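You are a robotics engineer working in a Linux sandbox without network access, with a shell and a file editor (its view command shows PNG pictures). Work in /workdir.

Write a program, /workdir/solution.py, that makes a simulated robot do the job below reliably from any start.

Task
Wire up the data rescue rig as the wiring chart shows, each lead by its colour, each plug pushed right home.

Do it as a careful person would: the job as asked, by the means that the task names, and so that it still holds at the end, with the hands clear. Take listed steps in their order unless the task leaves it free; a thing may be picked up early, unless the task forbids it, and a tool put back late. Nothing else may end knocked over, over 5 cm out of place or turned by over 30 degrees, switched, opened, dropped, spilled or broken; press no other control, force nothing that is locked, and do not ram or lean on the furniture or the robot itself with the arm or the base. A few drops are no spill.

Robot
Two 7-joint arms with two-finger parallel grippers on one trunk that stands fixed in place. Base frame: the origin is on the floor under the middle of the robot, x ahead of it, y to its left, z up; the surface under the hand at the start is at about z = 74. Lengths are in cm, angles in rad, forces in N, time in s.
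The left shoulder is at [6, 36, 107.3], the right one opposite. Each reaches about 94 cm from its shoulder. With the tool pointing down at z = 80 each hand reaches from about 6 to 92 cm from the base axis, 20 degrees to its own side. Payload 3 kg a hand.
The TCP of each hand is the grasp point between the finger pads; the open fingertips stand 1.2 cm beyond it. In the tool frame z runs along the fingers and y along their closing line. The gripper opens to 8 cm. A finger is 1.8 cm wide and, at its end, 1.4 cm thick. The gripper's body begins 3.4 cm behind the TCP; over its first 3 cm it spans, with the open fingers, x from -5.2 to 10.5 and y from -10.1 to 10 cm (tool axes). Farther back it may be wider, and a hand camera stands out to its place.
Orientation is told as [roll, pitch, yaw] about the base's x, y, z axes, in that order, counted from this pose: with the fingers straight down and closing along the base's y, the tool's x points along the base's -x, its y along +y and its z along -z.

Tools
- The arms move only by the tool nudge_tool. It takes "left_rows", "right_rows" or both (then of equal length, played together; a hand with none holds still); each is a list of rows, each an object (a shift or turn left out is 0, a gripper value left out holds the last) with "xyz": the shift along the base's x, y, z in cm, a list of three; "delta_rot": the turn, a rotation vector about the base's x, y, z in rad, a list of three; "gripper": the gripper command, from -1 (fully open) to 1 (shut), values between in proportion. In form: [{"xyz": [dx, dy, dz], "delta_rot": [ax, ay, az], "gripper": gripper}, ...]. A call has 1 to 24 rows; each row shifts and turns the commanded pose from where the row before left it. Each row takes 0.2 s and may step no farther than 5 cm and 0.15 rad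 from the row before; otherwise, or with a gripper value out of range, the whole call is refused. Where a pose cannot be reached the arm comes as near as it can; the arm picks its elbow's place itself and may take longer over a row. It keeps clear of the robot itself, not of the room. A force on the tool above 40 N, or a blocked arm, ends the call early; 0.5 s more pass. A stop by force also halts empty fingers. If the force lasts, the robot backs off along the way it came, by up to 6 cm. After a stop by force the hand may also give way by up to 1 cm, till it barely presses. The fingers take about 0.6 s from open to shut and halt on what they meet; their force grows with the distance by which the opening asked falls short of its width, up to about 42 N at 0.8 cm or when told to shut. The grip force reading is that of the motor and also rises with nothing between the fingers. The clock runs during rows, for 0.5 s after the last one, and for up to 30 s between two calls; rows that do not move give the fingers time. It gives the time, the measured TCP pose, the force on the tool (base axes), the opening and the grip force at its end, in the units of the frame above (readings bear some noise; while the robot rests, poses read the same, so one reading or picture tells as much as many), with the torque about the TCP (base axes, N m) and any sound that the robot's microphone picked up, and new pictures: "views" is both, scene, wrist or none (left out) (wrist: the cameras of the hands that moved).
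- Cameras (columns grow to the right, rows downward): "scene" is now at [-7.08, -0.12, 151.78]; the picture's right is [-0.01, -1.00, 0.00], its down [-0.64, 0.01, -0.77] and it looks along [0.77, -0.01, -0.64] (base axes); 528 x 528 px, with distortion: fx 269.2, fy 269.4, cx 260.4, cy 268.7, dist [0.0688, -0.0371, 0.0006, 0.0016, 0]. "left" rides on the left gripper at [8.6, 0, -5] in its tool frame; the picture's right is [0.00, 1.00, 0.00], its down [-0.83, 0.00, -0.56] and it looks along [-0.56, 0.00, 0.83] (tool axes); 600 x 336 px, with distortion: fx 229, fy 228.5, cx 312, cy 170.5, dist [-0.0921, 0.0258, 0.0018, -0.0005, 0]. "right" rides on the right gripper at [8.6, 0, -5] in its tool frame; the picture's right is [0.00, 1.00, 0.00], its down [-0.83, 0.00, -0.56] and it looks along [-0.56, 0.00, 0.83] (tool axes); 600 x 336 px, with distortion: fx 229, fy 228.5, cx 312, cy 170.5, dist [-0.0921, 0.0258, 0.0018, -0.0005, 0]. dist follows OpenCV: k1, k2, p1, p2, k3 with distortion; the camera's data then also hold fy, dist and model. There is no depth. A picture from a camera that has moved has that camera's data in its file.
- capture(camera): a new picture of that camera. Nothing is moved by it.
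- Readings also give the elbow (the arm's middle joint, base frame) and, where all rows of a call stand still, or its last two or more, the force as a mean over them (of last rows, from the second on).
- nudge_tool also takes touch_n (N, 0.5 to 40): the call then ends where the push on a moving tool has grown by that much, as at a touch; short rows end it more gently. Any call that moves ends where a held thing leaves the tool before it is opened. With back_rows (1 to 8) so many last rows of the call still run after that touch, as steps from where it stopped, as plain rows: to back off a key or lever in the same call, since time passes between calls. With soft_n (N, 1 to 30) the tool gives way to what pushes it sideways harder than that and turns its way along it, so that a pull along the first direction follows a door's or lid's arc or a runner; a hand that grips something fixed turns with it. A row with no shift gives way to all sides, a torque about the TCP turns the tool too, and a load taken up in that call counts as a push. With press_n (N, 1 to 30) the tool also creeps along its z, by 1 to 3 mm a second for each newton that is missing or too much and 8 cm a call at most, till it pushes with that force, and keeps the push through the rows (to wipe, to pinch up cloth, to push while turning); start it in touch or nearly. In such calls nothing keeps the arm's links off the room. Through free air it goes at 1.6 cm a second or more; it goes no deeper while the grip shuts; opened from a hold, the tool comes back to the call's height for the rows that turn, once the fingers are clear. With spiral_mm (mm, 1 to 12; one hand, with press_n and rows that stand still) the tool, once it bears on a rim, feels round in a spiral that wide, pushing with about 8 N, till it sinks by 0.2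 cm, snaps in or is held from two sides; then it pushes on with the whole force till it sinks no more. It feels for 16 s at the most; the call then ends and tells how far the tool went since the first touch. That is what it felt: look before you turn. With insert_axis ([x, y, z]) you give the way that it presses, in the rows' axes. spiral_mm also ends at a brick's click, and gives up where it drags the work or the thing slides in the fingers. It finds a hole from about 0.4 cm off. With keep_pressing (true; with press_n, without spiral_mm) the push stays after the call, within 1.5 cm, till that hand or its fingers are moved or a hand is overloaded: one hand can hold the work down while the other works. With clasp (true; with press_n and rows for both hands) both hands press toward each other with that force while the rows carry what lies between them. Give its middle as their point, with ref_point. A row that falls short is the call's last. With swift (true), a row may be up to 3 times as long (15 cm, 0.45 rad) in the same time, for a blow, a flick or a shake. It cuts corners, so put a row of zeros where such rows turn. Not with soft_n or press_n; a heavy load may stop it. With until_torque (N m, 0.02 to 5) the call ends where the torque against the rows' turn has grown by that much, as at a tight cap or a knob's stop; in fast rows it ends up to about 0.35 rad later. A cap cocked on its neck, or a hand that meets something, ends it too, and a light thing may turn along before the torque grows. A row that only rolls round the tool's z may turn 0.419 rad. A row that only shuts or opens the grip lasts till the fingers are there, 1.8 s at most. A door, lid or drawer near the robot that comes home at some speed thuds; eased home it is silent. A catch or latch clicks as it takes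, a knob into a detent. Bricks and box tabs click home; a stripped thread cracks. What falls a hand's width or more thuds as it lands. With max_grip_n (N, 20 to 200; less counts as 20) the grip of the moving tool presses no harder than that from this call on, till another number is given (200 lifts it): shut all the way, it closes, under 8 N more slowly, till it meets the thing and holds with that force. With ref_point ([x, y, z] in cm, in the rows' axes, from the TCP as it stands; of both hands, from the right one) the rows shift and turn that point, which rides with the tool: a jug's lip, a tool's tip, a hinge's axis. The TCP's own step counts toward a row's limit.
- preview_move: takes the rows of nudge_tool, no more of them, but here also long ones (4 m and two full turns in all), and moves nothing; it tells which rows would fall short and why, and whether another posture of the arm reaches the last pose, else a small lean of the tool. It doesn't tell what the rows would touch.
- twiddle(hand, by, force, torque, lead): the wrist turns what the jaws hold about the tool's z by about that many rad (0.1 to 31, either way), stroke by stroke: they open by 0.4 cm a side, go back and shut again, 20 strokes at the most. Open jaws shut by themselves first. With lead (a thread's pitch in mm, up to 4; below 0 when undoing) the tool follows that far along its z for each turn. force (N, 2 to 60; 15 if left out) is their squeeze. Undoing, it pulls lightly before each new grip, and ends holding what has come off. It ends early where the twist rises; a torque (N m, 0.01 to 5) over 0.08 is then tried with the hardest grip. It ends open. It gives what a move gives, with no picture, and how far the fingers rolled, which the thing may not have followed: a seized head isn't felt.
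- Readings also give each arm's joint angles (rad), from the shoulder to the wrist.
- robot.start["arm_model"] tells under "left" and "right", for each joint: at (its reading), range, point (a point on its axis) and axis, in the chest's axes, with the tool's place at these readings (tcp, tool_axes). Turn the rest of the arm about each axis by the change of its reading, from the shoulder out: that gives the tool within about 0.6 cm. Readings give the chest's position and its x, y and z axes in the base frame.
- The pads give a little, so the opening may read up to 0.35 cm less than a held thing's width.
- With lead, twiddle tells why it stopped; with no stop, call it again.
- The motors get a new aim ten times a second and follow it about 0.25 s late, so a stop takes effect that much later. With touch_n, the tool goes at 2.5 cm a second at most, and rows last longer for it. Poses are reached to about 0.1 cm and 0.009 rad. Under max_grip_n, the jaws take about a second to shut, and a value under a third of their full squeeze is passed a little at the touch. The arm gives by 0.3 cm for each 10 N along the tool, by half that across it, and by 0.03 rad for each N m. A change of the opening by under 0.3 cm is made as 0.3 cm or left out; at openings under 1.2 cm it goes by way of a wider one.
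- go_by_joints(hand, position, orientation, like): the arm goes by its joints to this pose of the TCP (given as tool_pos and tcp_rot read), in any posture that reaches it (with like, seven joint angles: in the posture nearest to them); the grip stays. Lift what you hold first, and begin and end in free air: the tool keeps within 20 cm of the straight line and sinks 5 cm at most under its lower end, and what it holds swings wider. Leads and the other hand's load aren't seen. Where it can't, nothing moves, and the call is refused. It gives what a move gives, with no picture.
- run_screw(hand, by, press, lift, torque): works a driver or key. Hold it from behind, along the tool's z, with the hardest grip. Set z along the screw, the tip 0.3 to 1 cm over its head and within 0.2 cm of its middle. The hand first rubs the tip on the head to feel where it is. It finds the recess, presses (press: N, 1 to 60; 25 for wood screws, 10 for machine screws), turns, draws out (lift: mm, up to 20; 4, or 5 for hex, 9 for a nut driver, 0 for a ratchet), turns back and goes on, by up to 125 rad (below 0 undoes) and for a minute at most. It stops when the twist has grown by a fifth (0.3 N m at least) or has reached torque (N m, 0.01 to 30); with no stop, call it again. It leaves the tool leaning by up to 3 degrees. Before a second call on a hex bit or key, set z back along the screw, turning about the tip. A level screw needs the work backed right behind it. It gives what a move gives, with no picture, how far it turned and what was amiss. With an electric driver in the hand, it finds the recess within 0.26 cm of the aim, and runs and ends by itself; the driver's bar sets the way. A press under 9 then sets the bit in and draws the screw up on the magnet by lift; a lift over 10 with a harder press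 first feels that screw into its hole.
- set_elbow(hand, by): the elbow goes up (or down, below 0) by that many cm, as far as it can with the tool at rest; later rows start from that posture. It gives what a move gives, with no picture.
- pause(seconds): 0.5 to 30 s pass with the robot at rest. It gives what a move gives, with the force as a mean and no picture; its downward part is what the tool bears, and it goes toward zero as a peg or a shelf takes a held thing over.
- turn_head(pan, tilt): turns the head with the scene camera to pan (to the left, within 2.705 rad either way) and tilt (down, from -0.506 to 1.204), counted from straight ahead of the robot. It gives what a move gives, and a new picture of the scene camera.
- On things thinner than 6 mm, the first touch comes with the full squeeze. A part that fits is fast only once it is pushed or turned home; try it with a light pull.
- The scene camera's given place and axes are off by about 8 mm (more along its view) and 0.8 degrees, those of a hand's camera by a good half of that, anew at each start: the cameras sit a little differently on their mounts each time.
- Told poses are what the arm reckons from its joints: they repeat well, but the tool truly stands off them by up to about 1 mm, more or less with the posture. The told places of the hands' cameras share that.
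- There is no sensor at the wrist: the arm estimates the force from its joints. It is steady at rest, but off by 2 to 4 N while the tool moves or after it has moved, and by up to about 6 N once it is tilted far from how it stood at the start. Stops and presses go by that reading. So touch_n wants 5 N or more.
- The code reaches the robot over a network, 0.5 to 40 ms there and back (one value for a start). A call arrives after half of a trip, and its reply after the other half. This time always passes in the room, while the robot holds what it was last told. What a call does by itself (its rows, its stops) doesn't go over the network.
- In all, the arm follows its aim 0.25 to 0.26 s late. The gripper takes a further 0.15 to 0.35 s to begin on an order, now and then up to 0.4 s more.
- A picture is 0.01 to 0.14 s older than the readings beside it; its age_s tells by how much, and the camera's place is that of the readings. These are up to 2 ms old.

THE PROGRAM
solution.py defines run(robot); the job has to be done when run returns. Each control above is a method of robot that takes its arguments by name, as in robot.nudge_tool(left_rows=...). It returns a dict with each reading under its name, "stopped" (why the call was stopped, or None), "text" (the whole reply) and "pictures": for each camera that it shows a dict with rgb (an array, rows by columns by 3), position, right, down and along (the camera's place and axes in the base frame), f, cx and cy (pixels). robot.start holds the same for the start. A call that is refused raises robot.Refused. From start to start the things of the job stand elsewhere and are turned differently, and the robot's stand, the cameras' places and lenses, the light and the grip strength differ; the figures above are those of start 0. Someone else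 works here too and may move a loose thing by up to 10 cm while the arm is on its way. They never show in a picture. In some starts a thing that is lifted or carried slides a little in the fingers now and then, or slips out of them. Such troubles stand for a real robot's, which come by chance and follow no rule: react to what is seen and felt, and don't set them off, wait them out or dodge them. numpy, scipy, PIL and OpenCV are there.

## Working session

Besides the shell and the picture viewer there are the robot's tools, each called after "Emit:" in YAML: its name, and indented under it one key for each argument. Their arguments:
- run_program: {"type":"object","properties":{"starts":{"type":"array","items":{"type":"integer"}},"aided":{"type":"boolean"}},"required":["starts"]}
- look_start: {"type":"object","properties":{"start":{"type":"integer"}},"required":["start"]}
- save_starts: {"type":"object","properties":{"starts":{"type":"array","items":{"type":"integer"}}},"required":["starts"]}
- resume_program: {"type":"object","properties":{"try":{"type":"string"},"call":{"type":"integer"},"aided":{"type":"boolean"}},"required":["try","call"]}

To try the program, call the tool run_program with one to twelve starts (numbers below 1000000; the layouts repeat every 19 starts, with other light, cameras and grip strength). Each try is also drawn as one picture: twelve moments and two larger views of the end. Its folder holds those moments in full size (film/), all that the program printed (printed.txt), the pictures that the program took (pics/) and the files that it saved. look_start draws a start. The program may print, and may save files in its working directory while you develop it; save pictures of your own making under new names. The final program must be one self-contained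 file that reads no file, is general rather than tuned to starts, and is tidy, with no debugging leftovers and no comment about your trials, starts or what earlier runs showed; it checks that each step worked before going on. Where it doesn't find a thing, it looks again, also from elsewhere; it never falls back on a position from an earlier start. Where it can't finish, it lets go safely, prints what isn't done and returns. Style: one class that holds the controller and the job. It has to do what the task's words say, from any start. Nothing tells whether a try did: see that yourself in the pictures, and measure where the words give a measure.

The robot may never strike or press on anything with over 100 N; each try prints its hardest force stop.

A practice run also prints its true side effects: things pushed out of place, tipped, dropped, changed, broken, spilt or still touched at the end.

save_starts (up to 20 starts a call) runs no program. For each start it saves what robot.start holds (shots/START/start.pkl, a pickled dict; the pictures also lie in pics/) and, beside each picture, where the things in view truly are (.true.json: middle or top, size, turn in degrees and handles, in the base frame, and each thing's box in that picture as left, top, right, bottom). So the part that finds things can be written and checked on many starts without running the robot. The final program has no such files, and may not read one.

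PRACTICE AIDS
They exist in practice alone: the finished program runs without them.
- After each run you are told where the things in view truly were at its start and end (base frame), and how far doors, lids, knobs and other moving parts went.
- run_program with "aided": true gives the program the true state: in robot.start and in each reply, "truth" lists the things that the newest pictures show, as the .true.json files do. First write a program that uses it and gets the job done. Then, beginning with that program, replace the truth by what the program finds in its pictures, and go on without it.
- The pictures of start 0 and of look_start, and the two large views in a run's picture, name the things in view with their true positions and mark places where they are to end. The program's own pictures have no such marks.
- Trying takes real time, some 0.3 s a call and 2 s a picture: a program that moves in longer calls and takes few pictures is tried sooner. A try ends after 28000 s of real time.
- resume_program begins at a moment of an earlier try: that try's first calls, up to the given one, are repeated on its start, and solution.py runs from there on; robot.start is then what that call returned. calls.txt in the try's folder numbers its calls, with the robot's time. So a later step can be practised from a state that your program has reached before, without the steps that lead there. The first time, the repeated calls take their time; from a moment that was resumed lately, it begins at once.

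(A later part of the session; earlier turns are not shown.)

Emit:
resume_program:
  try: "025_start77"
  call: 297
  aided: true

```text
start 77: the program ran to its end; ended at 565 s after 75 calls; force stops 0; side effects: none; picture: runs/033_start77/film.png
truly, at the start (base frame, cm): red lead middle [58.9, 4.9, 74.3]; red plug middle [59.6, 26.4, 74.6], turned -11.0 degrees; red plug middle [59.7, -16.6, 74.6], turned 171.0 degrees; yellow lead middle [53.4, 10.0, 74.3]; yellow plug middle [56.4, 35.3, 74.6], turned -7.0 degrees; yellow plug middle [50.5, -15.4, 74.6], turned 173.0 degrees; blue lead middle [65.4, 5.6, 74.2]; blue plug middle [65.4, 27.6, 74.5], turned 0.0 degrees; blue plug middle [65.4, -16.4, 74.5], turned 180.0 degrees; green lead middle [55.2, -7.1, 74.4]; green plug middle [61.4, 13.2, 74.7], turned -38.0 degrees; green plug middle [54.8, -29.0, 74.6], turned 172.0 degrees; lithium cell middle [61.5, -54.7, 75.3], turned -90.0 degrees; lithium cell middle [66.7, -54.7, 75.3], turned 90.0 degrees; lithium cell middle [71.9, -54.7, 75.3], turned -90.0 degrees; screen cleaner middle [58.3, 49.7, 79.6], turned -90.0 degrees
truly, at the end (base frame, cm): red lead middle [56.2, 22.1, 75.3]; red plug middle [67.2, 30.3, 77.2], turned -90.0 degrees; red plug middle [67.2, 12.7, 77.1], turned -90.0 degrees; yellow lead middle [55.3, 9.5, 75.4]; yellow plug middle [67.2, 22.7, 77.2], turned -90.0 degrees; yellow plug middle [67.2, -2.8, 77.2], turned -90.0 degrees; blue lead middle [55.2, -8.6, 75.7]; blue plug middle [54.7, 7.2, 74.8], turned 136.0 degrees; blue plug middle [67.2, -7.6, 77.2], turned -90.0 degrees; green lead middle [56.6, -19.5, 75.7]; green plug middle [67.4, -17.1, 77.2], turned -90.0 degrees; green plug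 middle [67.4, -26.1, 77.2], turned -90.0 degrees; soft brush middle [55.0, 56.3, 79.9], turned -90.0 degrees; screen cleaner middle [58.3, 49.7, 79.6], turned -90.0 degrees; swab tube middle [61.6, 56.3, 79.7], turned -90.0 degrees; cleaning pen middle [64.9, 49.7, 80.3], turned -90.0 degrees
0 {('b', 55.0, 9.0): '1.7/150'}
held 1.0215 roll 30
lack -0.9540523294410166
1 {('b', 54.0, 7.0): '1.7/162'}
held 1.02175 roll 30
lack -0.9540523294410166
2 {('b', 54.0, 7.0): '1.7/137'}
held 1.022 roll -30
lack -0.9540523294410166
3 {('b', 55.0, 7.0): '1.7/153'}
held 1.0225 roll -30
lack -0.9540523294410166
4 {('b', 55.0, 7.0): '1.7/136'}
Not done: blue into dock DATA
 0:g-b 1:g-b 2:g-b 3:g-b 4:g-b
```

```bash
cd /workdir && ls && wc -l src/*.py && cat mk.sh && cat src/a_head.py
```

```text
ba0.pkl
ba0.py
base_x.py
body.py
cyc.py
e1.py
ed.py
final.py
geo.py
lay.py
mk.sh
mkres.py
montage.py
o1.txt
o2.txt
old_final.py
pics
pr.sh
rect.py
rep.py
runs
seg.sh
shots
snaps.py
solution.py
src
src_016
src_025
start0
t1.py
t10.py
t11.py
t12.py
t13.py
t14.py
t15.py
t16.py
t17.py
t18.py
t19.py
t2.py
t20.py
t21.py
t22.py
t23.py
t24.py
t25.py
t26.py
t27.py
t28.pkl
t28.py
t29.py
t3.py
t4.py
t5.py
t6.py
t7.py
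t8.py
t9.py
v
x1.py
   85 src/a_head.py
  134 src/b_motion.py
  158 src/c_vision.py
  282 src/d_leads.py
   66 src/dev.py
    9 src/dev1.py
  379 src/e_plan.py
  285 src/f_deeds.py
 1398 total
cd /workdir/src; cat a_head.py b_motion.py c_vision.py d_leads.py e_plan.py f_deeds.py > ../final.py
if [ "$1" = final ]; then cp ../final.py ../solution.py; else cat ../final.py dev.py > ../solution.py; fi
"""Wires up the data rescue rig as its wiring chart shows.

Lengths are in cm, forces in N. Planning is done in the rig's frame: x toward
the devices, whose front faces are at x = 0, y to the left of the rig's middle,
z up from the bench. A pose is (x, y, z, roll, pitch, yaw). A hand's own frame
has x ahead (away from its camera), y along the closing line and z up.
"""
from functools import lru_cache
from types import SimpleNamespace as Record

import cv2
import numpy as np
from scipy.optimize import least_squares
from scipy.spatial.transform import Rotation

BENCH_Z = 74.0
BENCH_EDGE = -22.7
SOCKET_Z = 3.2
BODY, RELIEF, CORD, ROUNDING = 2.8, 0.9, 0.4, 0.24
KINDS = {
    'barrel': Record(width=1.2, height=1.2, tip=0.9, hole=(0.64, 0.64)),
    'usb': Record(width=1.7, height=1.0, tip=0.9, hole=(1.38, 0.6)),
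    'lan': Record(width=1.5, height=1.3, tip=1.3, hole=(1.32, 0.92)),
}
SOCKETS = {
    'supply 12 V': (30.3, 'barrel'), 'supply 19 V': (22.7, 'barrel'),
    'dock 12 V': (12.7, 'barrel'), 'dock DATA': (6.3, 'usb'),
    'cloner 19 V': (-2.8, 'barrel'), 'cloner SOURCE': (-7.6, 'usb'),
    'cloner TARGET': (-12.4, 'usb'), 'cloner LAN': (-17.2, 'lan'),
    'store LAN': (-26.05, 'lan'), 'store COPY': (-31.25, 'usb'),
}
WIRING = {
    'red': ('supply 12 V', 'dock 12 V'),
    'yellow': ('supply 19 V', 'cloner 19 V'),
    'blue': ('dock DATA', 'cloner SOURCE'),
    'green': ('cloner LAN', 'store LAN'),
}
LEAD_LENGTH = {'red': 44.0, 'yellow': 51.0, 'blue': 44.0, 'green': 44.4}
# How a cord sinks to the bench behind a plug that is in: lengths along it, and heights there.
ARCH = ((0.0, 3.0, 6.0, 10.0, 14.0), (3.2, 2.9, 2.35, 1.45, 0.65))
# Log chroma of each lead, counted from that of the mat.
CHROMA = {'red': (0.55, -0.37), 'yellow': (0.76, 0.37), 'blue': (-0.85, -0.07), 'green': (-0.33, 0.49)}
# Devices: y from, y to, height, colour.
DEVICES = [(19.0, 33.8, 7.0, (95, 102, 115)), (3.0, 15.8, 6.2, (38, 36, 36)),
           (-19.8, -0.2, 6.2, (185, 180, 165)), (-33.8, -23.0, 7.8, (30, 55, 115))]
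DEVICE_DEPTH = 9.0
MAT_RGB = (120, 100, 85)
# Other things to keep off (disk, tool stand, its tools, battery tray): x from, x to, y from, y to, height.
OBSTACLES = [(3.5, 7.0, 4.5, 14.5, 11.2), (-19.0, 6.0, 45.5, 64.0, 2.5),
             (-17.0, 4.0, 47.5, 64.0, 13.0), (-16.0, 8.0, -70.0, -48.0, 3.0)]
# The hand without its fingers: x from, x to, half width, height of the underside over the TCP.
HAND = [(-1.6, 1.6, 10.1, 3.4), (-2.3, 2.3, 10.3, 4.6), (-3.2, 3.2, 10.3, 7.0), (2.8, 5.2, 1.9, 4.3),
        (-9.4, -3.0, 3.0, 4.5), (-11.3, -9.4, 3.0, 6.0), (-5.5, 5.5, 5.5, 9.0)]
PAD_HALF, PAD_THICK, PAD_BELOW, PAD_GIVE = 0.9, 1.4, 1.2, 0.0025
SIDE = {'left': 1, 'right': -1}
SHOULDER = (6.0, 36.0)
READY_JOINTS = [0.0, 0.0, 0.0, 2.25, 0.0, 0.9, 0.0]
TRAVEL_Z, CARRY_Z, BOW_Z = 16.0, 8.5, 6.5
GRASP_TILT, GRASP_BACK = 6.0, 0.35
STIFFNESS = 32.0
MAP_X, MAP_Y, MAP_CELL = (-26.0, 10.0), (-47.0, 45.0), 0.1


class RigWirer:
    """Finds the rig and the leads with the hand cameras and plugs them in one by one."""

    def __init__(self, robot):
        self.robot = robot
        self.state = robot.start
        self.rig = np.zeros(3)
        self.aim = {hand: self.reading(hand) for hand in SIDE}
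        self.mount = {hand: np.zeros(6) for hand in SIDE}
        self.mat = {}
        self.views = []
        self.labels = None
        self.plugs = []
        self.seated = {}
        self.setbacks = []
        self.shifts = []
        self.twists = []
        self.last_shift = None
        self.hull = np.array([(x, y, z) for low, high, half, z in HAND
                              for x in np.linspace(low, high, int((high - low) / 0.8) + 2)
                              for y in np.linspace(-half, half, int(half / 0.3) + 2)])
```

```bash
cd /workdir && cat src/f_deeds.py
```

```text
    # ---------------------------------------------------------------- deeds

    def approach(self, hand, pose, opening, settle=0):
        """Sends the other hand out of the way and brings this one over a place and down to the pose."""
        other = next(name for name in SIDE if name != hand)
        self.move({other: [self.rest_pose(other)]}, slack=5.0)
        self.move({hand: [self.at_height(pose, max(TRAVEL_Z, pose[2])), pose]}, opening=opening, settle=settle)

    def feel(self, hand, poses, step, force):
        """Moves until the hand meets something; True if it went all the way."""
        try:
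            self.move({hand: poses}, step=step, touch_n=force)
        except RuntimeError:
            return False
        return True

    def lower(self, hand, pose, slant=0.0):
        """Sets the fingers down, and stops if they meet something; gives the arm's offset there."""
        offset = self.reach(hand, pose + [-slant, 0, 2.6, 0, 0, 0])
        heights = (2.1, 1.6, 1.2, 0.85, 0.55, 0.35, 0.2, 0.1, 0.0, 0.0)
        self.feel(hand, [pose + offset + [-slant * min(z, 1), 0, z, 0, 0, 0] for z in heights], 0.6, 12.0)
        error = self.where(hand) - pose
        if np.linalg.norm(error[:2]) > 0.35 or error[2] > 0.2:
            raise RuntimeError(f'the {hand} hand did not get down to its place')
        return offset

    def rake(self, plan):
        hand = plan.hand
        self.approach(hand, self.at_height(plan.pose - [0.4, 0, 0, 0, 0, 0], 10.0), 0.0)
        end = plan.end + self.lower(hand, plan.pose, slant=0.4)
        for _ in range(3):
            if self.feel(hand, [end], 1.0, 15.0):
                break
            self.move({hand: [self.aimed(hand, z=0.1)]})
            end[2] += 0.1
        self.move({hand: [self.aimed(hand, 0.6, 0, 0.1), self.aimed(hand, 0.6, 0, 3.0)]}, step=1.5)

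    def carry(self, plan):
        hand = plan.hand
        self.approach(hand, self.at_height(plan.pose, 10.0), plan.opening)
        self.lower(hand, plan.pose)
        self.grip(hand, 0.0)
        if not 0.25 * plan.width < self.width(hand) < plan.width + 0.5:
            self.grip(hand, plan.opening)
            raise RuntimeError(f'the {plan.plug.colour} lead is not in the fingers')
        self.move({hand: plan.path}, step=1.5, touch_n=12.0)
        self.grip(hand, plan.width + 1.4)

    def flatten(self, hand, kind, pose, gap):
        """Takes a propped plug lightly and presses it flat on the mat; gives its pose there."""
        rise = pose[2] + GRASP_BACK * np.sin(pose[4]) - kind.height / 2 + 0.25
        offset = self.lower(hand, self.grasp_pose(pose, rise))
        self.grip(hand, kind.width - 0.25)
        before = self.where(hand)
        back = (BODY / 2 + kind.tip) * (1 - np.cos(pose[4])) * self.heading(pose[5])
        goal = self.grasp_pose(pose - [*back, 0, 0, 0, 0], 0.0)
        self.feel(hand, [goal + offset, goal + offset - [0, 0, 0.7, 0, 0, 0]], 0.15, 18.0)
        if self.where(hand)[2] > goal[2] + 0.7:
            self.grip(hand, kind.width + 1.0)
            self.lower(hand, self.grasp_pose(pose, gap))
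        return pose + np.r_[(self.where(hand) - before)[:2], 0, 0, 0, 0]

    def lay_afresh(self, plan):
        """Lays the held plug down where its cord no longer twists it over."""
        hand, place = plan.hand, self.fresh_place(plan.hand, plan.plug, plan.socket)
        self.twists.append(plan.plug.colour)
        if place is not None:
            goal = self.grasp_pose(place, plan.gap + 0.5)
            self.feel(hand, [self.at_height(pose, BOW_Z) for pose in (self.aimed(hand), goal)], 2.0, 10.0)
            self.feel(hand, [self.at_height(self.aimed(hand), goal[2])], 1.5, 10.0)

    def take(self, plan):
        """Takes a plug by its body; gives its pose in the hand's frame."""
        hand, plug, kind = plan.hand, plan.plug, self.kind(plan.plug.colour)
        opening, yaw = kind.width + 1.0, self.easiest(hand, plug.pose)[0][5]
        hover = self.pose(*(plug.pose[:2] + 3.5 * self.heading(yaw)), 9.0, np.degrees(yaw), -10)
        hover[2] += max(self.lack(hover, opening) + 1.0, 0)
        self.approach(hand, hover, opening, settle=2)
        view = self.look(hand)
        pose, misfit = self.fit_plug(view, plug.colour, plug.pose, (0.5, 0.5, 0, 0, 0, 0.3))
        if misfit > 0.35 or np.linalg.norm(pose[:2] - plug.pose[:2]) > 0.8:
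            raise RuntimeError(f'the {plug.colour} plug is no longer where it was')
        pose[5] = yaw + self.wrapped(pose[5] - yaw)
        if pose[3] == 0:
            pose = self.fit_pitch(view, plug.colour, pose)
        self.move({hand: [self.at_height(self.grasp_pose(pose, plan.gap), hover[2])]}, step=3.0)
        if pose[4] > 0:
            pose = self.flatten(hand, kind, pose, plan.gap)
        else:
            self.lower(hand, self.grasp_pose(pose, plan.gap))
        self.grip(hand, 0.0)
        if abs(self.thickness(hand) - kind.width) > 0.1:
            if self.thickness(hand) > kind.height - 0.1:
                self.lay_afresh(plan)
            self.grip(hand, opening + 0.3)
            raise RuntimeError(f'the {plug.colour} plug was not squarely in the fingers')
        now = self.where(hand)
        along = (pose[:2] - now[:2]) @ self.heading(now[5])
        lying = np.r_[now[:2] + along * self.heading(now[5]), kind.height / 2, 0, 0, now[5]]
        clear = self.aimed(hand, *(-2.5 * self.heading(now[5])), 0.3)
        if plan.covered and self.lack(clear, kind.width) <= 0:
            self.feel(hand, [self.aimed(hand, z=0.3), clear], 0.5, 10.0)
        return self.compose(self.inverse(now), lying)

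    def draw_through(self, hand, pose, socket):
        """Pulls the held plug's lead along, then brings the slack back low along the devices. It then
        lies in a flat bow; one that stood up would twist the other plug over."""
        self.feel(hand, [self.at_height(self.aimed(hand), min(pose[2], TRAVEL_Z + 1)), pose], 2.0, 8.0)
        now = self.aimed(hand)
        y = np.clip(now[1], -43, 35)
        bow = [np.r_[-13.0, y, BOW_Z, now[3:]], self.pose(-8.0, y - 5.0 * np.sign(now[5]), BOW_Z, 0.0, GRASP_TILT),
               self.pose(-7.0, SOCKETS[socket][0], CARRY_Z, 0.0, GRASP_TILT)]
        self.move({hand: bow}, step=2.0)

    def inspect(self, hand, colour, held):
        """Looks how the plug sits in the fingers; gives its pose in the hand's frame."""
        view, now = self.look(hand), self.where(hand)
        expected = self.compose(now, held)
        pose, misfit = self.fit_plug(view, colour, expected, (0, 0.1, 0, 0, 0, 0))
        shifted, rest = self.fit_plug(view, colour, expected, (0, 0.1, 0.3, 0, 0.1, 0))
        if rest < 0.9 * misfit and (abs(shifted[2] - pose[2]) > 0.17 or abs(shifted[4] - pose[4]) > 0.07):
            pose, misfit = shifted, rest
        if misfit > 0.3 or self.width(hand) < self.kind(colour).width - 0.3:
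            raise RuntimeError(f'the {colour} plug has slipped')
        return self.compose(self.inverse(now), pose)

    def holding_at(self, held, colour, tip):
        """The hand's pose that holds the plug square to the devices with its tip at this point."""
        pitch = np.clip(0.0, held[4] - np.radians(15), held[4])
        if abs(pitch) > np.radians(8):
            raise RuntimeError(f'the {colour} plug has turned in the fingers')
        plug = self.compose(np.r_[tip, 0, pitch, 0], self.pose(-BODY / 2 - self.kind(colour).tip, 0, 0))
        return self.compose(plug, self.inverse(held))

    def push(self, hand, start, offset, depth, gentle=False, snapped=False):
        """Pushes the held plug on in steps until it stands firm, then eases off. At the pose start its
        tip is at the socket's mouth; depth counts from there. A gentle push ends early where the tip
        has not entered. Gives whether the plug snapped home, and the depth reached."""
        idle, command, load = self.force(hand)[0], depth, 0.0
        while command < 3.5:
            limit = 19.0 if snapped else 32.0 if depth > 0.3 else 13.0 if gentle and depth < 0.15 else 27.0
            if load >= limit:
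                break
            command += min(0.25, (34.0 - load) / STIFFNESS)
            try:
                self.move({hand: [start + offset + [command, 0, 0, 0, 0, 0]]}, settle=1, slack=2.0)
            except RuntimeError:
                return snapped or self.heard_snap(), self.where(hand)[0] - start[0]
            snapped = snapped or self.heard_snap()
            load, depth = idle - self.force(hand)[0], self.where(hand)[0] - start[0]
        self.move({hand: [self.aimed(hand, x=min(8.0 - load, 0) / STIFFNESS)]}, settle=1, slack=2.0)
        return snapped or self.heard_snap(), depth

    def heard_snap(self):
        return 'snap' in str(self.state.get('heard'))

    def insert(self, hand, colour, socket, held):
        """Pushes the held plug into its socket until it snaps home, and lets go of it."""
        mouth = np.array([0.0, SOCKETS[socket][0], SOCKET_Z])
        for up, gentle in ((0, True), (0, False), (0.2, True), (-0.2, True)):
            held = self.inspect(hand, colour, held)
            start = self.holding_at(held, colour, mouth + [0, 0, up])
            before = start - [1.5, 0, 0, 0, 0, 0]
            offset = self.reach(hand, before, step=1.5)
            self.move({hand: [before + offset + [0.6, 0, 0, 0, 0, 0]]}, step=0.3, settle=1)
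            offset[1:3] += (start - self.where(hand))[1:3] / 2
            snapped, depth = self.push(hand, start, offset, -0.9, gentle)
            if snapped:
                self.grip(hand, self.kind(colour).width + 1.0)
                self.note_seated(colour, socket, snapped=True)
                return
            self.move({hand: [before - [1.0, 0, 0, 0, 0, 0]]}, step=1.0, settle=2)
            held = self.compose(held, self.pose(-depth * (depth < 0.3), 0, 0))
        raise RuntimeError(f'the {colour} plug does not go into {socket}')

    def plug_in(self, plan):
        hand, colour, socket = plan.hand, plan.plug.colour, plan.socket
        held = self.take(plan)
        ready = self.holding_at(held, colour, [-4.0, SOCKETS[socket][0], SOCKET_Z])
        if plan.draw is not None:
            self.draw_through(hand, plan.draw, socket)
        self.move({hand: [self.at_height(self.aimed(hand), CARRY_Z), self.at_height(ready, CARRY_Z), ready]},
                  step=2.0, settle=2, touch_n=14.0)
        self.insert(hand, colour, socket, held)

    def press_home(self, socket):
        """Takes hold of a plug that is in, which sets it straight, and pushes it until it stands firm."""
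        seat, home = self.seated[socket], self.home_pose(socket)
        kind, out = self.kind(seat.colour), max(seat.out, 0.0)
        seat.pushes += 1
        grasp = self.grasp_pose(home - [out, 0, 0, 0, 0, 0], SOCKET_Z - kind.height / 2 + 0.1)
        aside = np.array([0, np.clip(seat.aside, -0.5, 0.5) * seat.loose, 0, 0, 0, 0])
        hand = min(SIDE, key=lambda hand: self.strain(hand, grasp) + 0.01 * abs(home[1] - 25 * SIDE[hand]))
        self.approach(hand, self.at_height(grasp, 10.0), kind.width + (1.8 if seat.loose or seat.pushes > 1 else 1.0))
        offset = self.lower(hand, grasp + aside)
        if aside.any():
            self.move({hand: [grasp + offset]}, step=0.3)
        self.grip(hand, 0.0)
        if abs(self.thickness(hand) - kind.width) < 0.3:
            depth = kind.tip - out
            self.push(hand, grasp - [depth, 0, 0, 0, 0, 0], offset, depth, snapped=seat.snapped and out < 0.3)
            seat.first, seat.snapped = None, True
        self.grip(hand, kind.width + 1.0)
        self.rise(hand)

    def let_go(self, hand):
        """Lays down on the mat whatever the hand still holds."""
        if self.state[hand + '_grasp_force'] < 10.0 or not 0.1 < self.width(hand) < 2.5:
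            return
        now = self.aimed(hand)
        place = self.low_pose((np.clip(now[0], -18.0, -13.5), np.clip(now[1], -39, 39)), now[5], GRASP_TILT, 0.5)
        self.feel(hand, [self.at_height(place, now[2] + 1.0)], 1.5, 10.0)
        self.feel(hand, [self.at_height(self.aimed(hand), place[2])], 1.5, 10.0)
        self.grip(hand, self.width(hand) + 1.2)

    def withdraw(self):
        """Brings both hands up, and into the ready posture if they have strayed from it."""
        for hand in SIDE:
            self.rise(hand)
        for hand in SIDE:
            joints = np.abs(self.state[hand + '_joint angles'])
            if joints[0] > 1.4 or joints[2] > 0.9 or joints[4] > 1.0:
                self.straighten(hand)

    # ---------------------------------------------------------------- the job

    def review(self):
        """Counts the last shift as a setback if it has left its plug where it was."""
        plan, self.last_shift = self.last_shift, None
        if plan is not None and any(plug.colour == plan.plug.colour and np.linalg.norm((plug.pose - plan.plug.pose)[:2]) < 2.0
                                    for plug in self.plugs):
            self.setbacks.append((plan.plug.colour, plan.deed, plan.point))

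    def step(self):
        """Looks, and does one deed; False once there is nothing left that can be done."""
        self.withdraw()
        for shift in (0.0, 5.0, -5.0):
            self.survey(shift)
            self.review()
            complete = len(self.seated) == 2 * len(WIRING)
            doubtful = [socket for socket, seat in self.seated.items()
                        if seat.loose and seat.pushes < 6 or complete and not seat.pressed and seat.pushes < 6]
            for socket in sorted(doubtful, key=SOCKETS.get):
                self.press_home(socket)
                self.seated[socket].pressed = complete
            if doubtful:
                return True
            plan = self.choose()
            if plan is not None or complete:
                break
        if plan is None:
            return False
        for seat in self.seated.values():
            seat.pressed = False
        if plan.deed != 'grasp':
            self.shifts.append((plan.plug.colour, plan.deed))
        try:
            {'grasp': self.plug_in, 'carry': self.carry, 'rake': self.rake}[plan.deed](plan)
        except RuntimeError:
            self.setbacks.append((plan.plug.colour, plan.deed, plan.point))
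            raise
        self.last_shift = None if plan.deed == 'grasp' else plan
        return True

    def work(self):
        if not self.calibrate():
            print('Not done: the rig was not found.')
            return
        for _ in range(70):
            try:
                if not self.step():
                    break
            except (RuntimeError, self.robot.Refused) as trouble:
                print('Trying again:', trouble)
                for hand in SIDE:
                    self.let_go(hand)
        self.withdraw()
        self.move({hand: [self.rest_pose(hand)] for hand in SIDE}, opening=8.0, slack=10.0)
        missing = [f'{colour} into {socket}' for colour, sockets in WIRING.items() for socket in sockets
                   if socket not in self.seated or self.seated[socket].loose]
        print('Not done: ' + ', '.join(missing) if missing else 'All eight plugs are home.')


def run(robot):
    RigWirer(robot).work()
```

```bash
cd /workdir && cat src/e_plan.py
```

```text
    # ---------------------------------------------------------------- what a hand can do where

    def lack(self, pose, opening):
        """How much higher the hand would have to be to clear the fixed things and the plugs that are in."""
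        fingers = [(x, side * (opening / 2 + y), z) for x in (-PAD_HALF, PAD_HALF) for side in (-1, 1)
                   for y, z in ((0, -PAD_BELOW), (PAD_THICK, -PAD_BELOW), (1.7, 0.6), (2.7, 2.2))]
        points = pose[:3] + np.vstack([self.hull, fingers]) @ self.axes(pose).T
        boxes = [(0, DEVICE_DEPTH, low, high, top) for low, high, top, _ in DEVICES] + OBSTACLES
        boxes += [(-4.5, 0, SOCKETS[socket][0] - 0.8, SOCKETS[socket][0] + 0.8, 3.8) for socket in self.seated]
        boxes = np.array(boxes) + [-0.35, 0.35, -0.35, 0.35, 0.25]
        x, y = points[:, :1], points[:, 1:2]
        over = (x > boxes[:, 0]) & (x < boxes[:, 1]) & (y > boxes[:, 2]) & (y < boxes[:, 3])
        return np.max((over * boxes[:, 4]).max(1) - points[:, 2])

    def strain(self, hand, pose):
        """How awkward a pose is for the arm; infinite where it is out of reach."""
        base = self.to_base(pose)
        way = base[:2] - [SHOULDER[0], SHOULDER[1] * SIDE[hand]]
        reach, twist = np.linalg.norm(way), np.degrees(SIDE[hand] * (base[5] - np.arctan2(way[1], way[0])))
        if reach > 78 or not -195 < twist < 135 or base[1] * SIDE[hand] < -29:
            return np.inf
        return max(reach - 66, 0) / 6 + max(twist - 80, 0) / 25 + max(-twist - 130, 0) / 40

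    def easiest(self, hand, pose):
        """The pose with its yaw counted the way round that suits the arm, and its strain."""
        options = [pose + [0, 0, 0, 0, 0, turn] for turn in (0, -2 * np.pi, 2 * np.pi)]
        strains = [self.strain(hand, option) for option in options]
        return options[np.argmin(strains)], min(strains)

    def low_pose(self, point, yaw, tilt, gap):
        """The pose with the fingertips that far over the bench."""
        lean = np.radians(tilt)
        return self.pose(*point, gap + PAD_BELOW * np.cos(lean) + PAD_HALF * np.sin(lean), np.degrees(yaw), tilt)

    def plugs_in(self, point, yaw, along, half, but=None):
        """Whether a loose plug reaches into a rectangle."""
        for plug in self.plugs:
            if plug is not but and np.linalg.norm(plug.pose[:2] - point) < max(np.abs(along)) + half + 3:
                kind = self.kind(plug.colour)
                outline = np.vstack([
                    self.patch(plug.pose[:2], plug.pose[5], (-BODY / 2, BODY / 2 + kind.tip),
                               (-kind.width / 2, kind.width / 2), 0.5),
                    self.patch(plug.pose[:2], plug.pose[5], (-BODY / 2 - RELIEF, 0), (-0.3, 0.3), 0.5)]) - point
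                ahead, aside = outline @ self.heading(yaw), outline @ self.heading(yaw + np.pi / 2)
                if np.any((ahead > along[0]) & (ahead < along[1]) & (abs(aside) < half)):
                    return True
        return False

    def arch_over(self, point, yaw, along, half):
        """How high the cords that rise to the sockets stand over a rectangle."""
        arches = np.vstack([np.zeros((0, 3))] + [seat.arch for seat in self.seated.values()])
        ahead, aside = ((arches[:, :2] - point) @ self.heading(yaw + turn) for turn in (0, np.pi / 2))
        return arches[(ahead > along[0] - CORD) & (ahead < along[1] + CORD) & (abs(aside) < half + CORD / 2), 2].max(initial=0)

    def setback_cost(self, colour, deed, point):
        """Grows with the earlier failures of such a deed near this place, and with its repeats."""
        failures = [entry for entry in self.setbacks
                    if entry[:2] == (colour, deed) and np.linalg.norm(entry[2] - point) < 2.0]
        return 3.0 * len(failures) ** 2 + 0.8 * self.shifts.count((colour, deed))

    def outward(self, plug):
        """1 if the plug lies to the left of its cord, else -1."""
        cord = self.cord_of(plug)
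        return np.copysign(1, plug.pose[1] - cord[:40][-1][1] if len(cord) else plug.pose[5])

    @staticmethod
    def draw_needed(y, side, socket, bars):
        """How far a plug at y has to be drawn back along its cord so that it can be lifted to its
        socket without hooking a lead that lies over the cord at one of the bars."""
        length = 0.0
        for beyond in sorted((y - bar) * side for bar in bars):
            if beyond - length > -3.0 and (beyond < (y - SOCKETS[socket][0]) * side or beyond - length < 3.0):
                length = beyond + 5.0
        return length

    def bars(self, plug):
        """The places in y where leads that are plugged in lie over a plug's cord."""
        anchored = {seat.colour for seat in self.seated.values()}
        return [y for y, colour in self.covers(plug) if colour in anchored]

    def grasp_pose(self, pose, gap):
        return self.low_pose(pose[:2] - GRASP_BACK * self.heading(pose[5]), pose[5], GRASP_TILT, gap)

    def hands_for(self, colour, pose, socket):
        """The hands that can take a plug that lies so and bring it to the socket, the best first."""
        grasp = self.grasp_pose(pose, 0.15)
        if self.lack(grasp, self.kind(colour).width + 1.0) > 0:
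            return []
        costs = [(self.easiest(hand, grasp)[1] + self.strain(hand, self.home_pose(socket)), hand) for hand in SIDE]
        return sorted(entry for entry in costs if np.isfinite(entry[0]))

    def body_grip(self, plug):
        """The cost of taking a plug by its body and how far over the bench the fingertips stay; None if blocked."""
        half, point, yaw = self.kind(plug.colour).width / 2, plug.pose[:2], plug.pose[5]
        if plug.misfit > (0.3 if plug.pose[3] else 0.25) or point[0] < BENCH_EDGE + 0.8:
            return None
        if self.plugs_in(point, yaw, (-1.5, 0.8), half + 2.15, plug):
            return None
        body = self.labels_at(self.patch(point, yaw, (-1.6, 1.2), (0.2 - half, half - 0.2)))
        if np.mean((body > 0) & (body != self.number(plug.colour))) > 0.04:
            return None
        sides = np.vstack([self.patch(point, yaw, (-1.5, 0.8), span)
                           for span in ((half, half + 2.2), (-half - 2.2, -half))])
        labels = self.labels_at(sides)
        clear = abs((sides - point) @ self.heading(yaw + np.pi / 2)) > half + 0.7
        cords = (labels > 0) & (clear | (labels != self.number(plug.colour)))
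        arch = self.arch_over(point, yaw, (-1.3, 0.6), half + 1.9)
        return 0.5 * cords.any() + (6.0 if arch > 1.2 else arch), 0.42 if cords.any() else 0.15

    def plan_grasp(self, plug, socket, partner, length):
        """How to take a plug and put it in, drawing its partner along by that length on the way; or None."""
        point, hands, grip = plug.pose[:2], self.hands_for(plug.colour, plug.pose, socket), self.body_grip(plug)
        if not hands or grip is None:
            return None
        draws = {hand: self.plan_draw(hand, plug, partner, length) if length else None for _, hand in hands}
        strain, hand = min((strain + 2.5 * (length > 0 and draws[hand] is None), hand) for strain, hand in hands)
        cost = grip[0] + strain + self.setback_cost(plug.colour, 'grasp', point)
        cost += 9.0 * any((bar - point[1]) * (bar - SOCKETS[socket][0]) < 0 for bar in self.bars(plug))
        tip, half = (0.8, BODY / 2 + self.kind(plug.colour).tip + 0.5), self.kind(plug.colour).width / 2
        covered = set(self.labels_at(self.patch(point, plug.pose[5], tip, (-half, half)))) - {0, self.number(plug.colour)}
        covered = bool(covered) or self.arch_over(point, plug.pose[5], tip, half) > 0
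        return Record(deed='grasp', plug=plug, socket=socket, point=point, cost=cost + 1.5 * covered,
                      hand=hand, gap=grip[1], draw=draws[hand], covered=covered)

    def plan_draw(self, hand, plug, partner, length):
        """Where to hold a plug so that the other plug of its lead slides that far along its cord."""
        goal = self.cord_of(partner)[:max(int(2 * length) - 4, 1)][-1]
        side, x = np.copysign(1, plug.pose[1] - goal[1]), -16.0
        square = (LEAD_LENGTH[plug.colour] - 1.0) ** 2 - (x - goal[0]) ** 2
        for y in np.arange(53.0, -30.0, -1.0) * side:
            z = np.sqrt(max(square - (y - goal[1]) ** 2, 0))
            pose, strain = self.easiest(hand, self.pose(x, y, z, 90 * side, GRASP_TILT))
            if np.isfinite(strain) and (TRAVEL_Z + 1 if abs(y) > 42 else CARRY_Z) <= z < 36:
                return pose
        return None

    def landing_cost(self, plug, socket, pose):
        """How ill a place suits a plug that is to be taken from there; infinite if it cannot be."""
        point, yaw, half = pose[:2], pose[5], self.kind(plug.colour).width / 2
        hands = self.hands_for(plug.colour, pose, socket)
        if not hands or self.plugs_in(point, yaw, (-3.5, 3.0), half + 2.6, plug):
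            return np.inf
        around = self.patch(point, yaw, (-3.5, 3.0), (-half - 2.6, half + 2.6), 0.3)
        labels = self.labels_at(around)
        other = (labels > 0) & (labels != self.number(plug.colour))
        aside = abs((around - point) @ self.heading(yaw + np.pi / 2))
        cost = 1.5 * (other & (aside < half + 0.3)).any() + 0.7 * (other & (aside < half + 1.0)).any()
        cost += 0.4 * other.any() + 3.0 * (self.arch_over(point, yaw, (-3.0, 2.5), half + 2.4) > 1.2)
        return cost + 0.5 * hands[0][0] + 0.02 * abs(point[1] - SOCKETS[socket][0])

    def fresh_place(self, hand, plug, socket):
        """Where to lay a plug that its cord twists over, or None: by turns with the cord stretched
        out, and facing the devices with the cord in a wide loop."""
        anchors, places = self.anchors(plug.colour), []
        if anchors and self.twists.count(plug.colour) % 2 == 0:
            side, length = np.sign(plug.pose[1] - anchors[0][1]), LEAD_LENGTH[plug.colour] - BODY - RELIEF
            for x in np.arange(-20.0, -11.0):
                for slack in np.arange(6.0, 13.0):
                    y = anchors[0][1] + side * np.sqrt((length - slack) ** 2 - (x - anchors[0][0]) ** 2)
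                    if abs(y) < 39:
                        places += [(0.3 * slack, self.pose(x, y, 0.6, side * yaw)) for yaw in (60, 80, 100)]
        for x in np.arange(-16.0, -8.0):
            for y in SOCKETS[socket][0] + np.arange(-6.0, 6.1):
                cost = 10.0 + 0.1 * abs(x + 10.0) + sum(0.3 * max(8.0 - abs(y - anchor[1]), 0) for anchor in anchors)
                places += [(cost + 0.01 * abs(yaw), self.pose(x, y, 0.6, yaw)) for yaw in (-20, 0, 20)]
        costs = [cost + self.landing_cost(plug, socket, pose) + self.strain(hand, pose)
                 + self.setback_cost(plug.colour, 'grasp', pose[:2]) for cost, pose in places]
        return places[np.argmin(costs)][1] if np.isfinite(min(costs)) else None

    def anchors(self, colour):
        """Where the cord of a lead leaves those of its plugs that are in."""
        return [np.array([-BODY - RELIEF, SOCKETS[name][0]]) for name in WIRING[colour] if name in self.seated]

    def landings(self, plug, socket):
        """Places to lay a plug down where it can be taken, as (cost, pose), the best first. It lies there
        in line with the rest of its cord, or with the way it was dragged."""
        cord, side, bars = self.cord_of(plug), self.outward(plug), self.bars(plug)
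        draw = self.draw_needed(plug.pose[1], side, socket, bars)
        tethers = [(end, max(np.linalg.norm(plug.pose[:2] - end), 31.0)) for end in self.anchors(plug.colour)]
        places = []
        for x in np.arange(-19.0, -12.0, 1.1):
            for inward in np.arange(-6.0, max(16.0, draw + 5.0) + 0.1):
                point = np.array([x, plug.pose[1] - side * inward])
                way, back = point - cord[:45 + int(2 * max(inward, 0))][-1], plug.pose[:2] - point
                if (abs(point[1]) > 39 or np.linalg.norm(back) < 3
                        or any(np.linalg.norm(point - end) > length for end, length in tethers)):
                    continue
                cost = 0.1 * np.linalg.norm(back) + 5.0 * (self.draw_needed(point[1], side, socket, bars) > 0)
                cost += 0.3 * max(x + 13.5, -17.0 - x, 0)
                yaws = [(np.clip(np.arctan2(way[1], way[0]), -1.6, 1.6), cost)]
                if back @ self.heading(plug.pose[5]) > -2.0:
                    yaws.append((np.arctan2(back[1], back[0]), cost + 1.0))
                for yaw, cost in yaws:
                    pose = np.r_[point, 0.6, 0, 0, yaw]
                    places.append((cost + self.landing_cost(plug, socket, pose), pose))
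        return sorted((place for place in places if np.isfinite(place[0])), key=lambda place: place[0])

    def holds(self, plug):
        """Places to hold a lead near a plug: its body, and its cord, askew if need be."""
        cord, own, grip = self.cord_of(plug), self.number(plug.colour), self.body_grip(plug)
        if grip is not None:
            width = self.kind(plug.colour).width
            yield Record(point=plug.pose[:2] - GRASP_BACK * self.heading(plug.pose[5]), yaw=plug.pose[5], width=width,
                         opening=width + 1.0, gap=grip[1], length=GRASP_BACK, cost=grip[0] + 0.5)
        anchored = [self.number(seat.colour) for seat in self.seated.values()]
        lying = LEAD_LENGTH[plug.colour] - 2 * (BODY + RELIEF) - ARCH[0][-1] * (own in anchored)
        for index in range(3, min(len(cord) - 8, 60, int(2 * lying)), 2):
            point, way = cord[index], cord[index - 2] - cord[index + 2]
            if point[0] < BENCH_EDGE + 0.6 or self.labels_at(point) != own:
                continue
            for skew in np.radians([0, 25, -25, 45, -45, 58, -58, 68, -68]):
                yaw = np.arctan2(way[1], way[0]) + skew
                opening = min(max(2 * (0.55 + PAD_HALF * abs(np.sin(skew))) / np.cos(skew), 1.5), 8.0)
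                span = opening / 2 + PAD_THICK + 0.2
                ground = self.patch(point, yaw, (-1.1, 1.1), (-span, span))
                labels = self.labels_at(ground)
                tips = abs((ground - point) @ self.heading(yaw + np.pi / 2)) > opening / 2 + 0.1
                if (labels[tips] == own).sum() > 2 or self.plugs_in(point, yaw, (-1.1, 1.1), span):
                    continue
                others, caught = set(labels) - {0, own}, set(labels[~tips]) - {0, own}
                cost = 0.125 * index + 1.2 * skew ** 2 + 6.0 * bool(others) + 6.0 * bool(caught & set(anchored))
                cost += 3.0 * self.arch_over(point, yaw, (-PAD_HALF, PAD_HALF), span)
                yield Record(point=point, yaw=yaw, width=CORD, opening=opening, gap=0.05,
                             length=0.5 * index + BODY / 2 + RELIEF, cost=cost)

    def pinches(self, plug):
        """For each place to hold a lead, the best way for each hand, facing the plug or facing back."""
        found = []
        for hold in self.holds(plug):
            cost = hold.cost + self.setback_cost(plug.colour, 'carry', hold.point)
            for back in (0, np.pi):
                poses = (self.low_pose(hold.point, self.wrapped(hold.yaw + back), tilt, hold.gap) for tilt in (4, 10))
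                pose = next((pose for pose in poses if self.lack(pose, hold.opening) <= 0), None)
                for hand in SIDE if pose is not None else ():
                    turned, strain = self.easiest(hand, pose)
                    found.append(Record(hold=hold, hand=hand, pose=turned, back=back,
                                        cost=cost + 0.5 * strain + 0.3 * bool(back)))
        ranked = sorted((pinch for pinch in found if np.isfinite(pinch.cost)), key=lambda pinch: -pinch.cost)
        return list({(pinch.hold.length, pinch.hand, pinch.back): pinch for pinch in ranked}.values())

    def plan_carry(self, plug, socket):
        """How to take a lead and lay its plug down in a better place, or None. A plug goes along
        with a hold near it, and only trails behind a far one."""
        pinches, bars, anchors, plans = self.pinches(plug), self.bars(plug), self.anchors(plug.colour), []
        for cost, place in self.landings(plug, socket) if pinches else ():
            back = plug.pose[:2] - place[:2]
            astray = np.linalg.norm(back - max(back @ self.heading(place[5]), 0) * self.heading(place[5]))
            for pinch in pinches:
                length = pinch.hold.length
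                point = place[:2] - length * self.heading(place[5])
                if point[0] < BENCH_EDGE + (-7.0 if anchors and length > 9.0 else 1.5) or abs(point[1]) > 42:
                    continue
                if any(np.linalg.norm(point - anchor) > LEAD_LENGTH[plug.colour] - length - 5.0 for anchor in anchors):
                    continue
                turn = self.wrapped(place[5] + pinch.back - pinch.pose[5])
                total = pinch.cost + cost + 0.4 * abs(turn) + astray * max(length - 7.0, 0) / 15
                total += 6.0 * any((bar - point[1]) * (bar - pinch.pose[1]) < 0 for bar in bars)
                total += 0.7 * max(BENCH_EDGE + 1.5 - point[0], 0)
                plans.append((total, pinch, point, turn))
        options = []
        for total, pinch, point, turn in sorted(plans, key=lambda plan: plan[0])[:400]:
            goal = self.low_pose(point, pinch.pose[5] + turn, 4, pinch.hold.gap + 0.3)
            options.append((total + 0.5 * self.strain(pinch.hand, goal), pinch, goal))
        for total, pinch, goal in sorted(options, key=lambda option: option[0]):
            if np.isinf(total) or self.plugs_in(goal[:2], goal[5], (-1.2, 1.2), 2.6, plug):
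                continue
            lift = max(0.8 * pinch.hold.length, 4.0) if plug.pose[0] < BENCH_EDGE + 1.5 else 2.0
            start = pinch.pose + [0, 0, lift, 0, 0, 0]
            middle = np.r_[min(start[0], goal[0]), (start[1] + goal[1]) / 2, start[2:]]
            path = [start, middle if start[0] > goal[0] else start, self.at_height(goal, start[2])]
            for anchor in anchors:
                tether = max(np.linalg.norm(pose[:2] - anchor) for pose in (start, goal)) + 0.3
                radius = np.sqrt(max(tether ** 2 - (start[2] - SOCKET_Z) ** 2, tether ** 2 / 3))
                for pose in path:
                    pose[:2] = anchor + (pose[:2] - anchor) * min(radius / np.linalg.norm(pose[:2] - anchor), 1)
            path.append(goal)
            if all(self.lack(a + (b - a) * k, pinch.hold.width + 1.4) <= 0
                   for a, b in zip(path, path[1:]) for k in (0.25, 0.5, 0.75, 1)):
                return Record(deed='carry', plug=plug, point=pinch.pose[:2], hand=pinch.hand, pose=pinch.pose,
                              opening=pinch.hold.opening, width=pinch.hold.width, path=path, cost=3.0 + total)
        return None

    def plan_rake(self, plug):
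        """How to draw a cord away from the devices with the shut fingers, or None."""
        cord, best = self.cord_of(plug), None
        for index in range(3, min(len(cord) - 6, 70), 2):
            point, way = cord[index], cord[index - 2] - cord[index + 2]
            if point[0] < -11.0 or abs(way[0]) > abs(way[1]):
                continue
            edges = (point + [shift, 0] for shift in np.arange(0.4, 3.5, 0.15))
            edge = next((e for e in edges if not self.labels_at(self.patch(e, 0, (-0.2, 0.7), (-1.6, 1.6))).any()), None)
            if edge is None or self.plugs_in(edge, 0, (-0.3, 1.9), 1.7):
                continue
            poses = (self.raking_pose(edge, tilt) for tilt in (10, 16, 22, 26))
            pose = next((pose for pose in poses if self.lack(pose, 0.0) <= 0), None)
            if pose is None:
                continue
            end = np.array([-13.2, edge[1]])
            lane = self.patch(edge, 0, (end[0] - edge[0] - 0.5, 0), (-1.7, 1.7), 0.25)
            labels = self.labels_at(lane)
            cost = 4.5 + 0.15 * index + 1.0 * len(set(labels) - {0, self.number(plug.colour)})
            cost += 4.0 * (self.arch_over(edge, 0, (end[0] - edge[0], 1.8), 1.7) > 1.2)
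            cost += self.setback_cost(plug.colour, 'rake', point)
            cost += 2.0 * self.plugs_in(edge, 0, (end[0] - edge[0] - 2.0, 0), 2.0, plug)
            cost += 2.0 * self.plugs_in(np.array([-12.0, plug.pose[1]]), 0, (-3.0, 9.0), 2.0, plug)
            strain, hand = min((self.strain(hand, pose) + 0.01 * abs(edge[1] - 25 * side), hand)
                               for hand, side in SIDE.items())
            if np.isfinite(strain) and (best is None or cost + strain < best.cost):
                best = Record(deed='rake', plug=plug, point=point, hand=hand, pose=pose,
                              end=self.raking_pose(end, 10), cost=cost + strain)
        return best

    def raking_pose(self, edge, tilt):
        """The pose that puts the near edge of the fingertips on this place of the bench."""
        lean = np.radians(tilt)
        return self.low_pose(edge + [PAD_HALF * np.cos(lean) - PAD_BELOW * np.sin(lean), 0], 0.0, tilt, 0.06)

    # ---------------------------------------------------------------- what to do next

    def errands(self):
        """Each loose plug with its socket; the left plug of a lead goes to the left socket."""
        pairs = []
        for colour, sockets in WIRING.items():
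            empty = sorted((socket for socket in sockets if socket not in self.seated), key=lambda name: SOCKETS[name][0])
            plugs = [plug for plug in self.plugs if plug.colour == colour]
            hidden = self.hidden_plug(colour) if len(plugs) < len(empty) else None
            pairs += zip(sorted(plugs + [hidden] * (hidden is not None), key=lambda plug: plug.pose[1]), empty)
        return pairs

    def orders(self, errands):
        """For each errand, the order that begins with it and hooks the fewest leads round each other:
        its cost, and how far each plug has to be drawn back before its turn."""
        anchored = {seat.colour for seat in self.seated.values()}
        covers = [self.covers(plug) for plug, _ in errands]

        def begin_with(index, done):
            plug, socket = errands[index]
            started = [errands[k][0].colour for k in done]
            fixed = [y for y, colour in covers[index] if colour in anchored]
            fixed += [SOCKETS[errands[k][1]][0] for k in done if errands[k][0].colour != plug.colour]
            loose = [y for y, colour in covers[index] if colour not in started]
            needs = [self.draw_needed(plug.pose[1], self.outward(plug), socket, bars) for bars in (fixed, fixed + loose)]
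            if plug.colour in started:
                cost = 0.5 * (needs[1] > 0) + 0.06 * needs[1] + 3.0 * (needs[1] > 30)
            else:
                cost = 3.5 * (needs[0] > 0) + 2.0 * (needs[1] > 0)
            cost += 0.3 * len({other.colour for k, (other, _) in enumerate(errands) if k not in done}
                              & (anchored | set(started)) - {plug.colour})
            rest, draws = best_after(done | {index})
            return cost + rest, {**draws, index: needs[1]}

        @lru_cache(maxsize=None)
        def best_after(done):
            return min((begin_with(index, done) for index in range(len(errands)) if index not in done),
                       key=lambda order: order[0], default=(0.0, {}))

        return [begin_with(index, frozenset()) for index in range(len(errands))]

    def choose(self):
        """The next deed: put a plug in, or bring it to where it can be taken."""
        errands, ranked, best = self.errands(), [], None
        for (plug, socket), (cost, draws) in zip(errands, self.orders(errands)):
            partner, draw = next(((other, draws[k]) for k, (other, _) in enumerate(errands)
                                  if other.colour == plug.colour and other is not plug), (None, 0.0))
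            if partner is None or partner.pose[0] < BENCH_EDGE + 0.8 or not len(self.cord_of(partner)):
                draw = 0.0
            cost -= 20.0 * (plug.pose[0] < BENCH_EDGE + 0.8)
            cost += 1.0 * sum(entry[0] == plug.colour for entry in self.setbacks[-4:])
            ranked.append((cost, plug, socket, partner, draw))
        for cost, plug, socket, partner, draw in sorted(ranked, key=lambda entry: entry[0]):
            if best is not None and best[0] <= cost:
                break
            plans = [self.plan_grasp(plug, socket, partner, draw)]
            if (plans[0] is None or plans[0].cost > 5.0) and len(self.cord_of(plug)) > 12:
                plans += [self.plan_carry(plug, socket), self.plan_rake(plug) if plug.pose[0] > -11.5 else None]
            plan = min((plan for plan in plans if plan is not None), key=lambda plan: plan.cost, default=None)
            if plan is not None and (best is None or cost + 0.25 * plan.cost < best[0]):
                best = cost + 0.25 * plan.cost, plan
```

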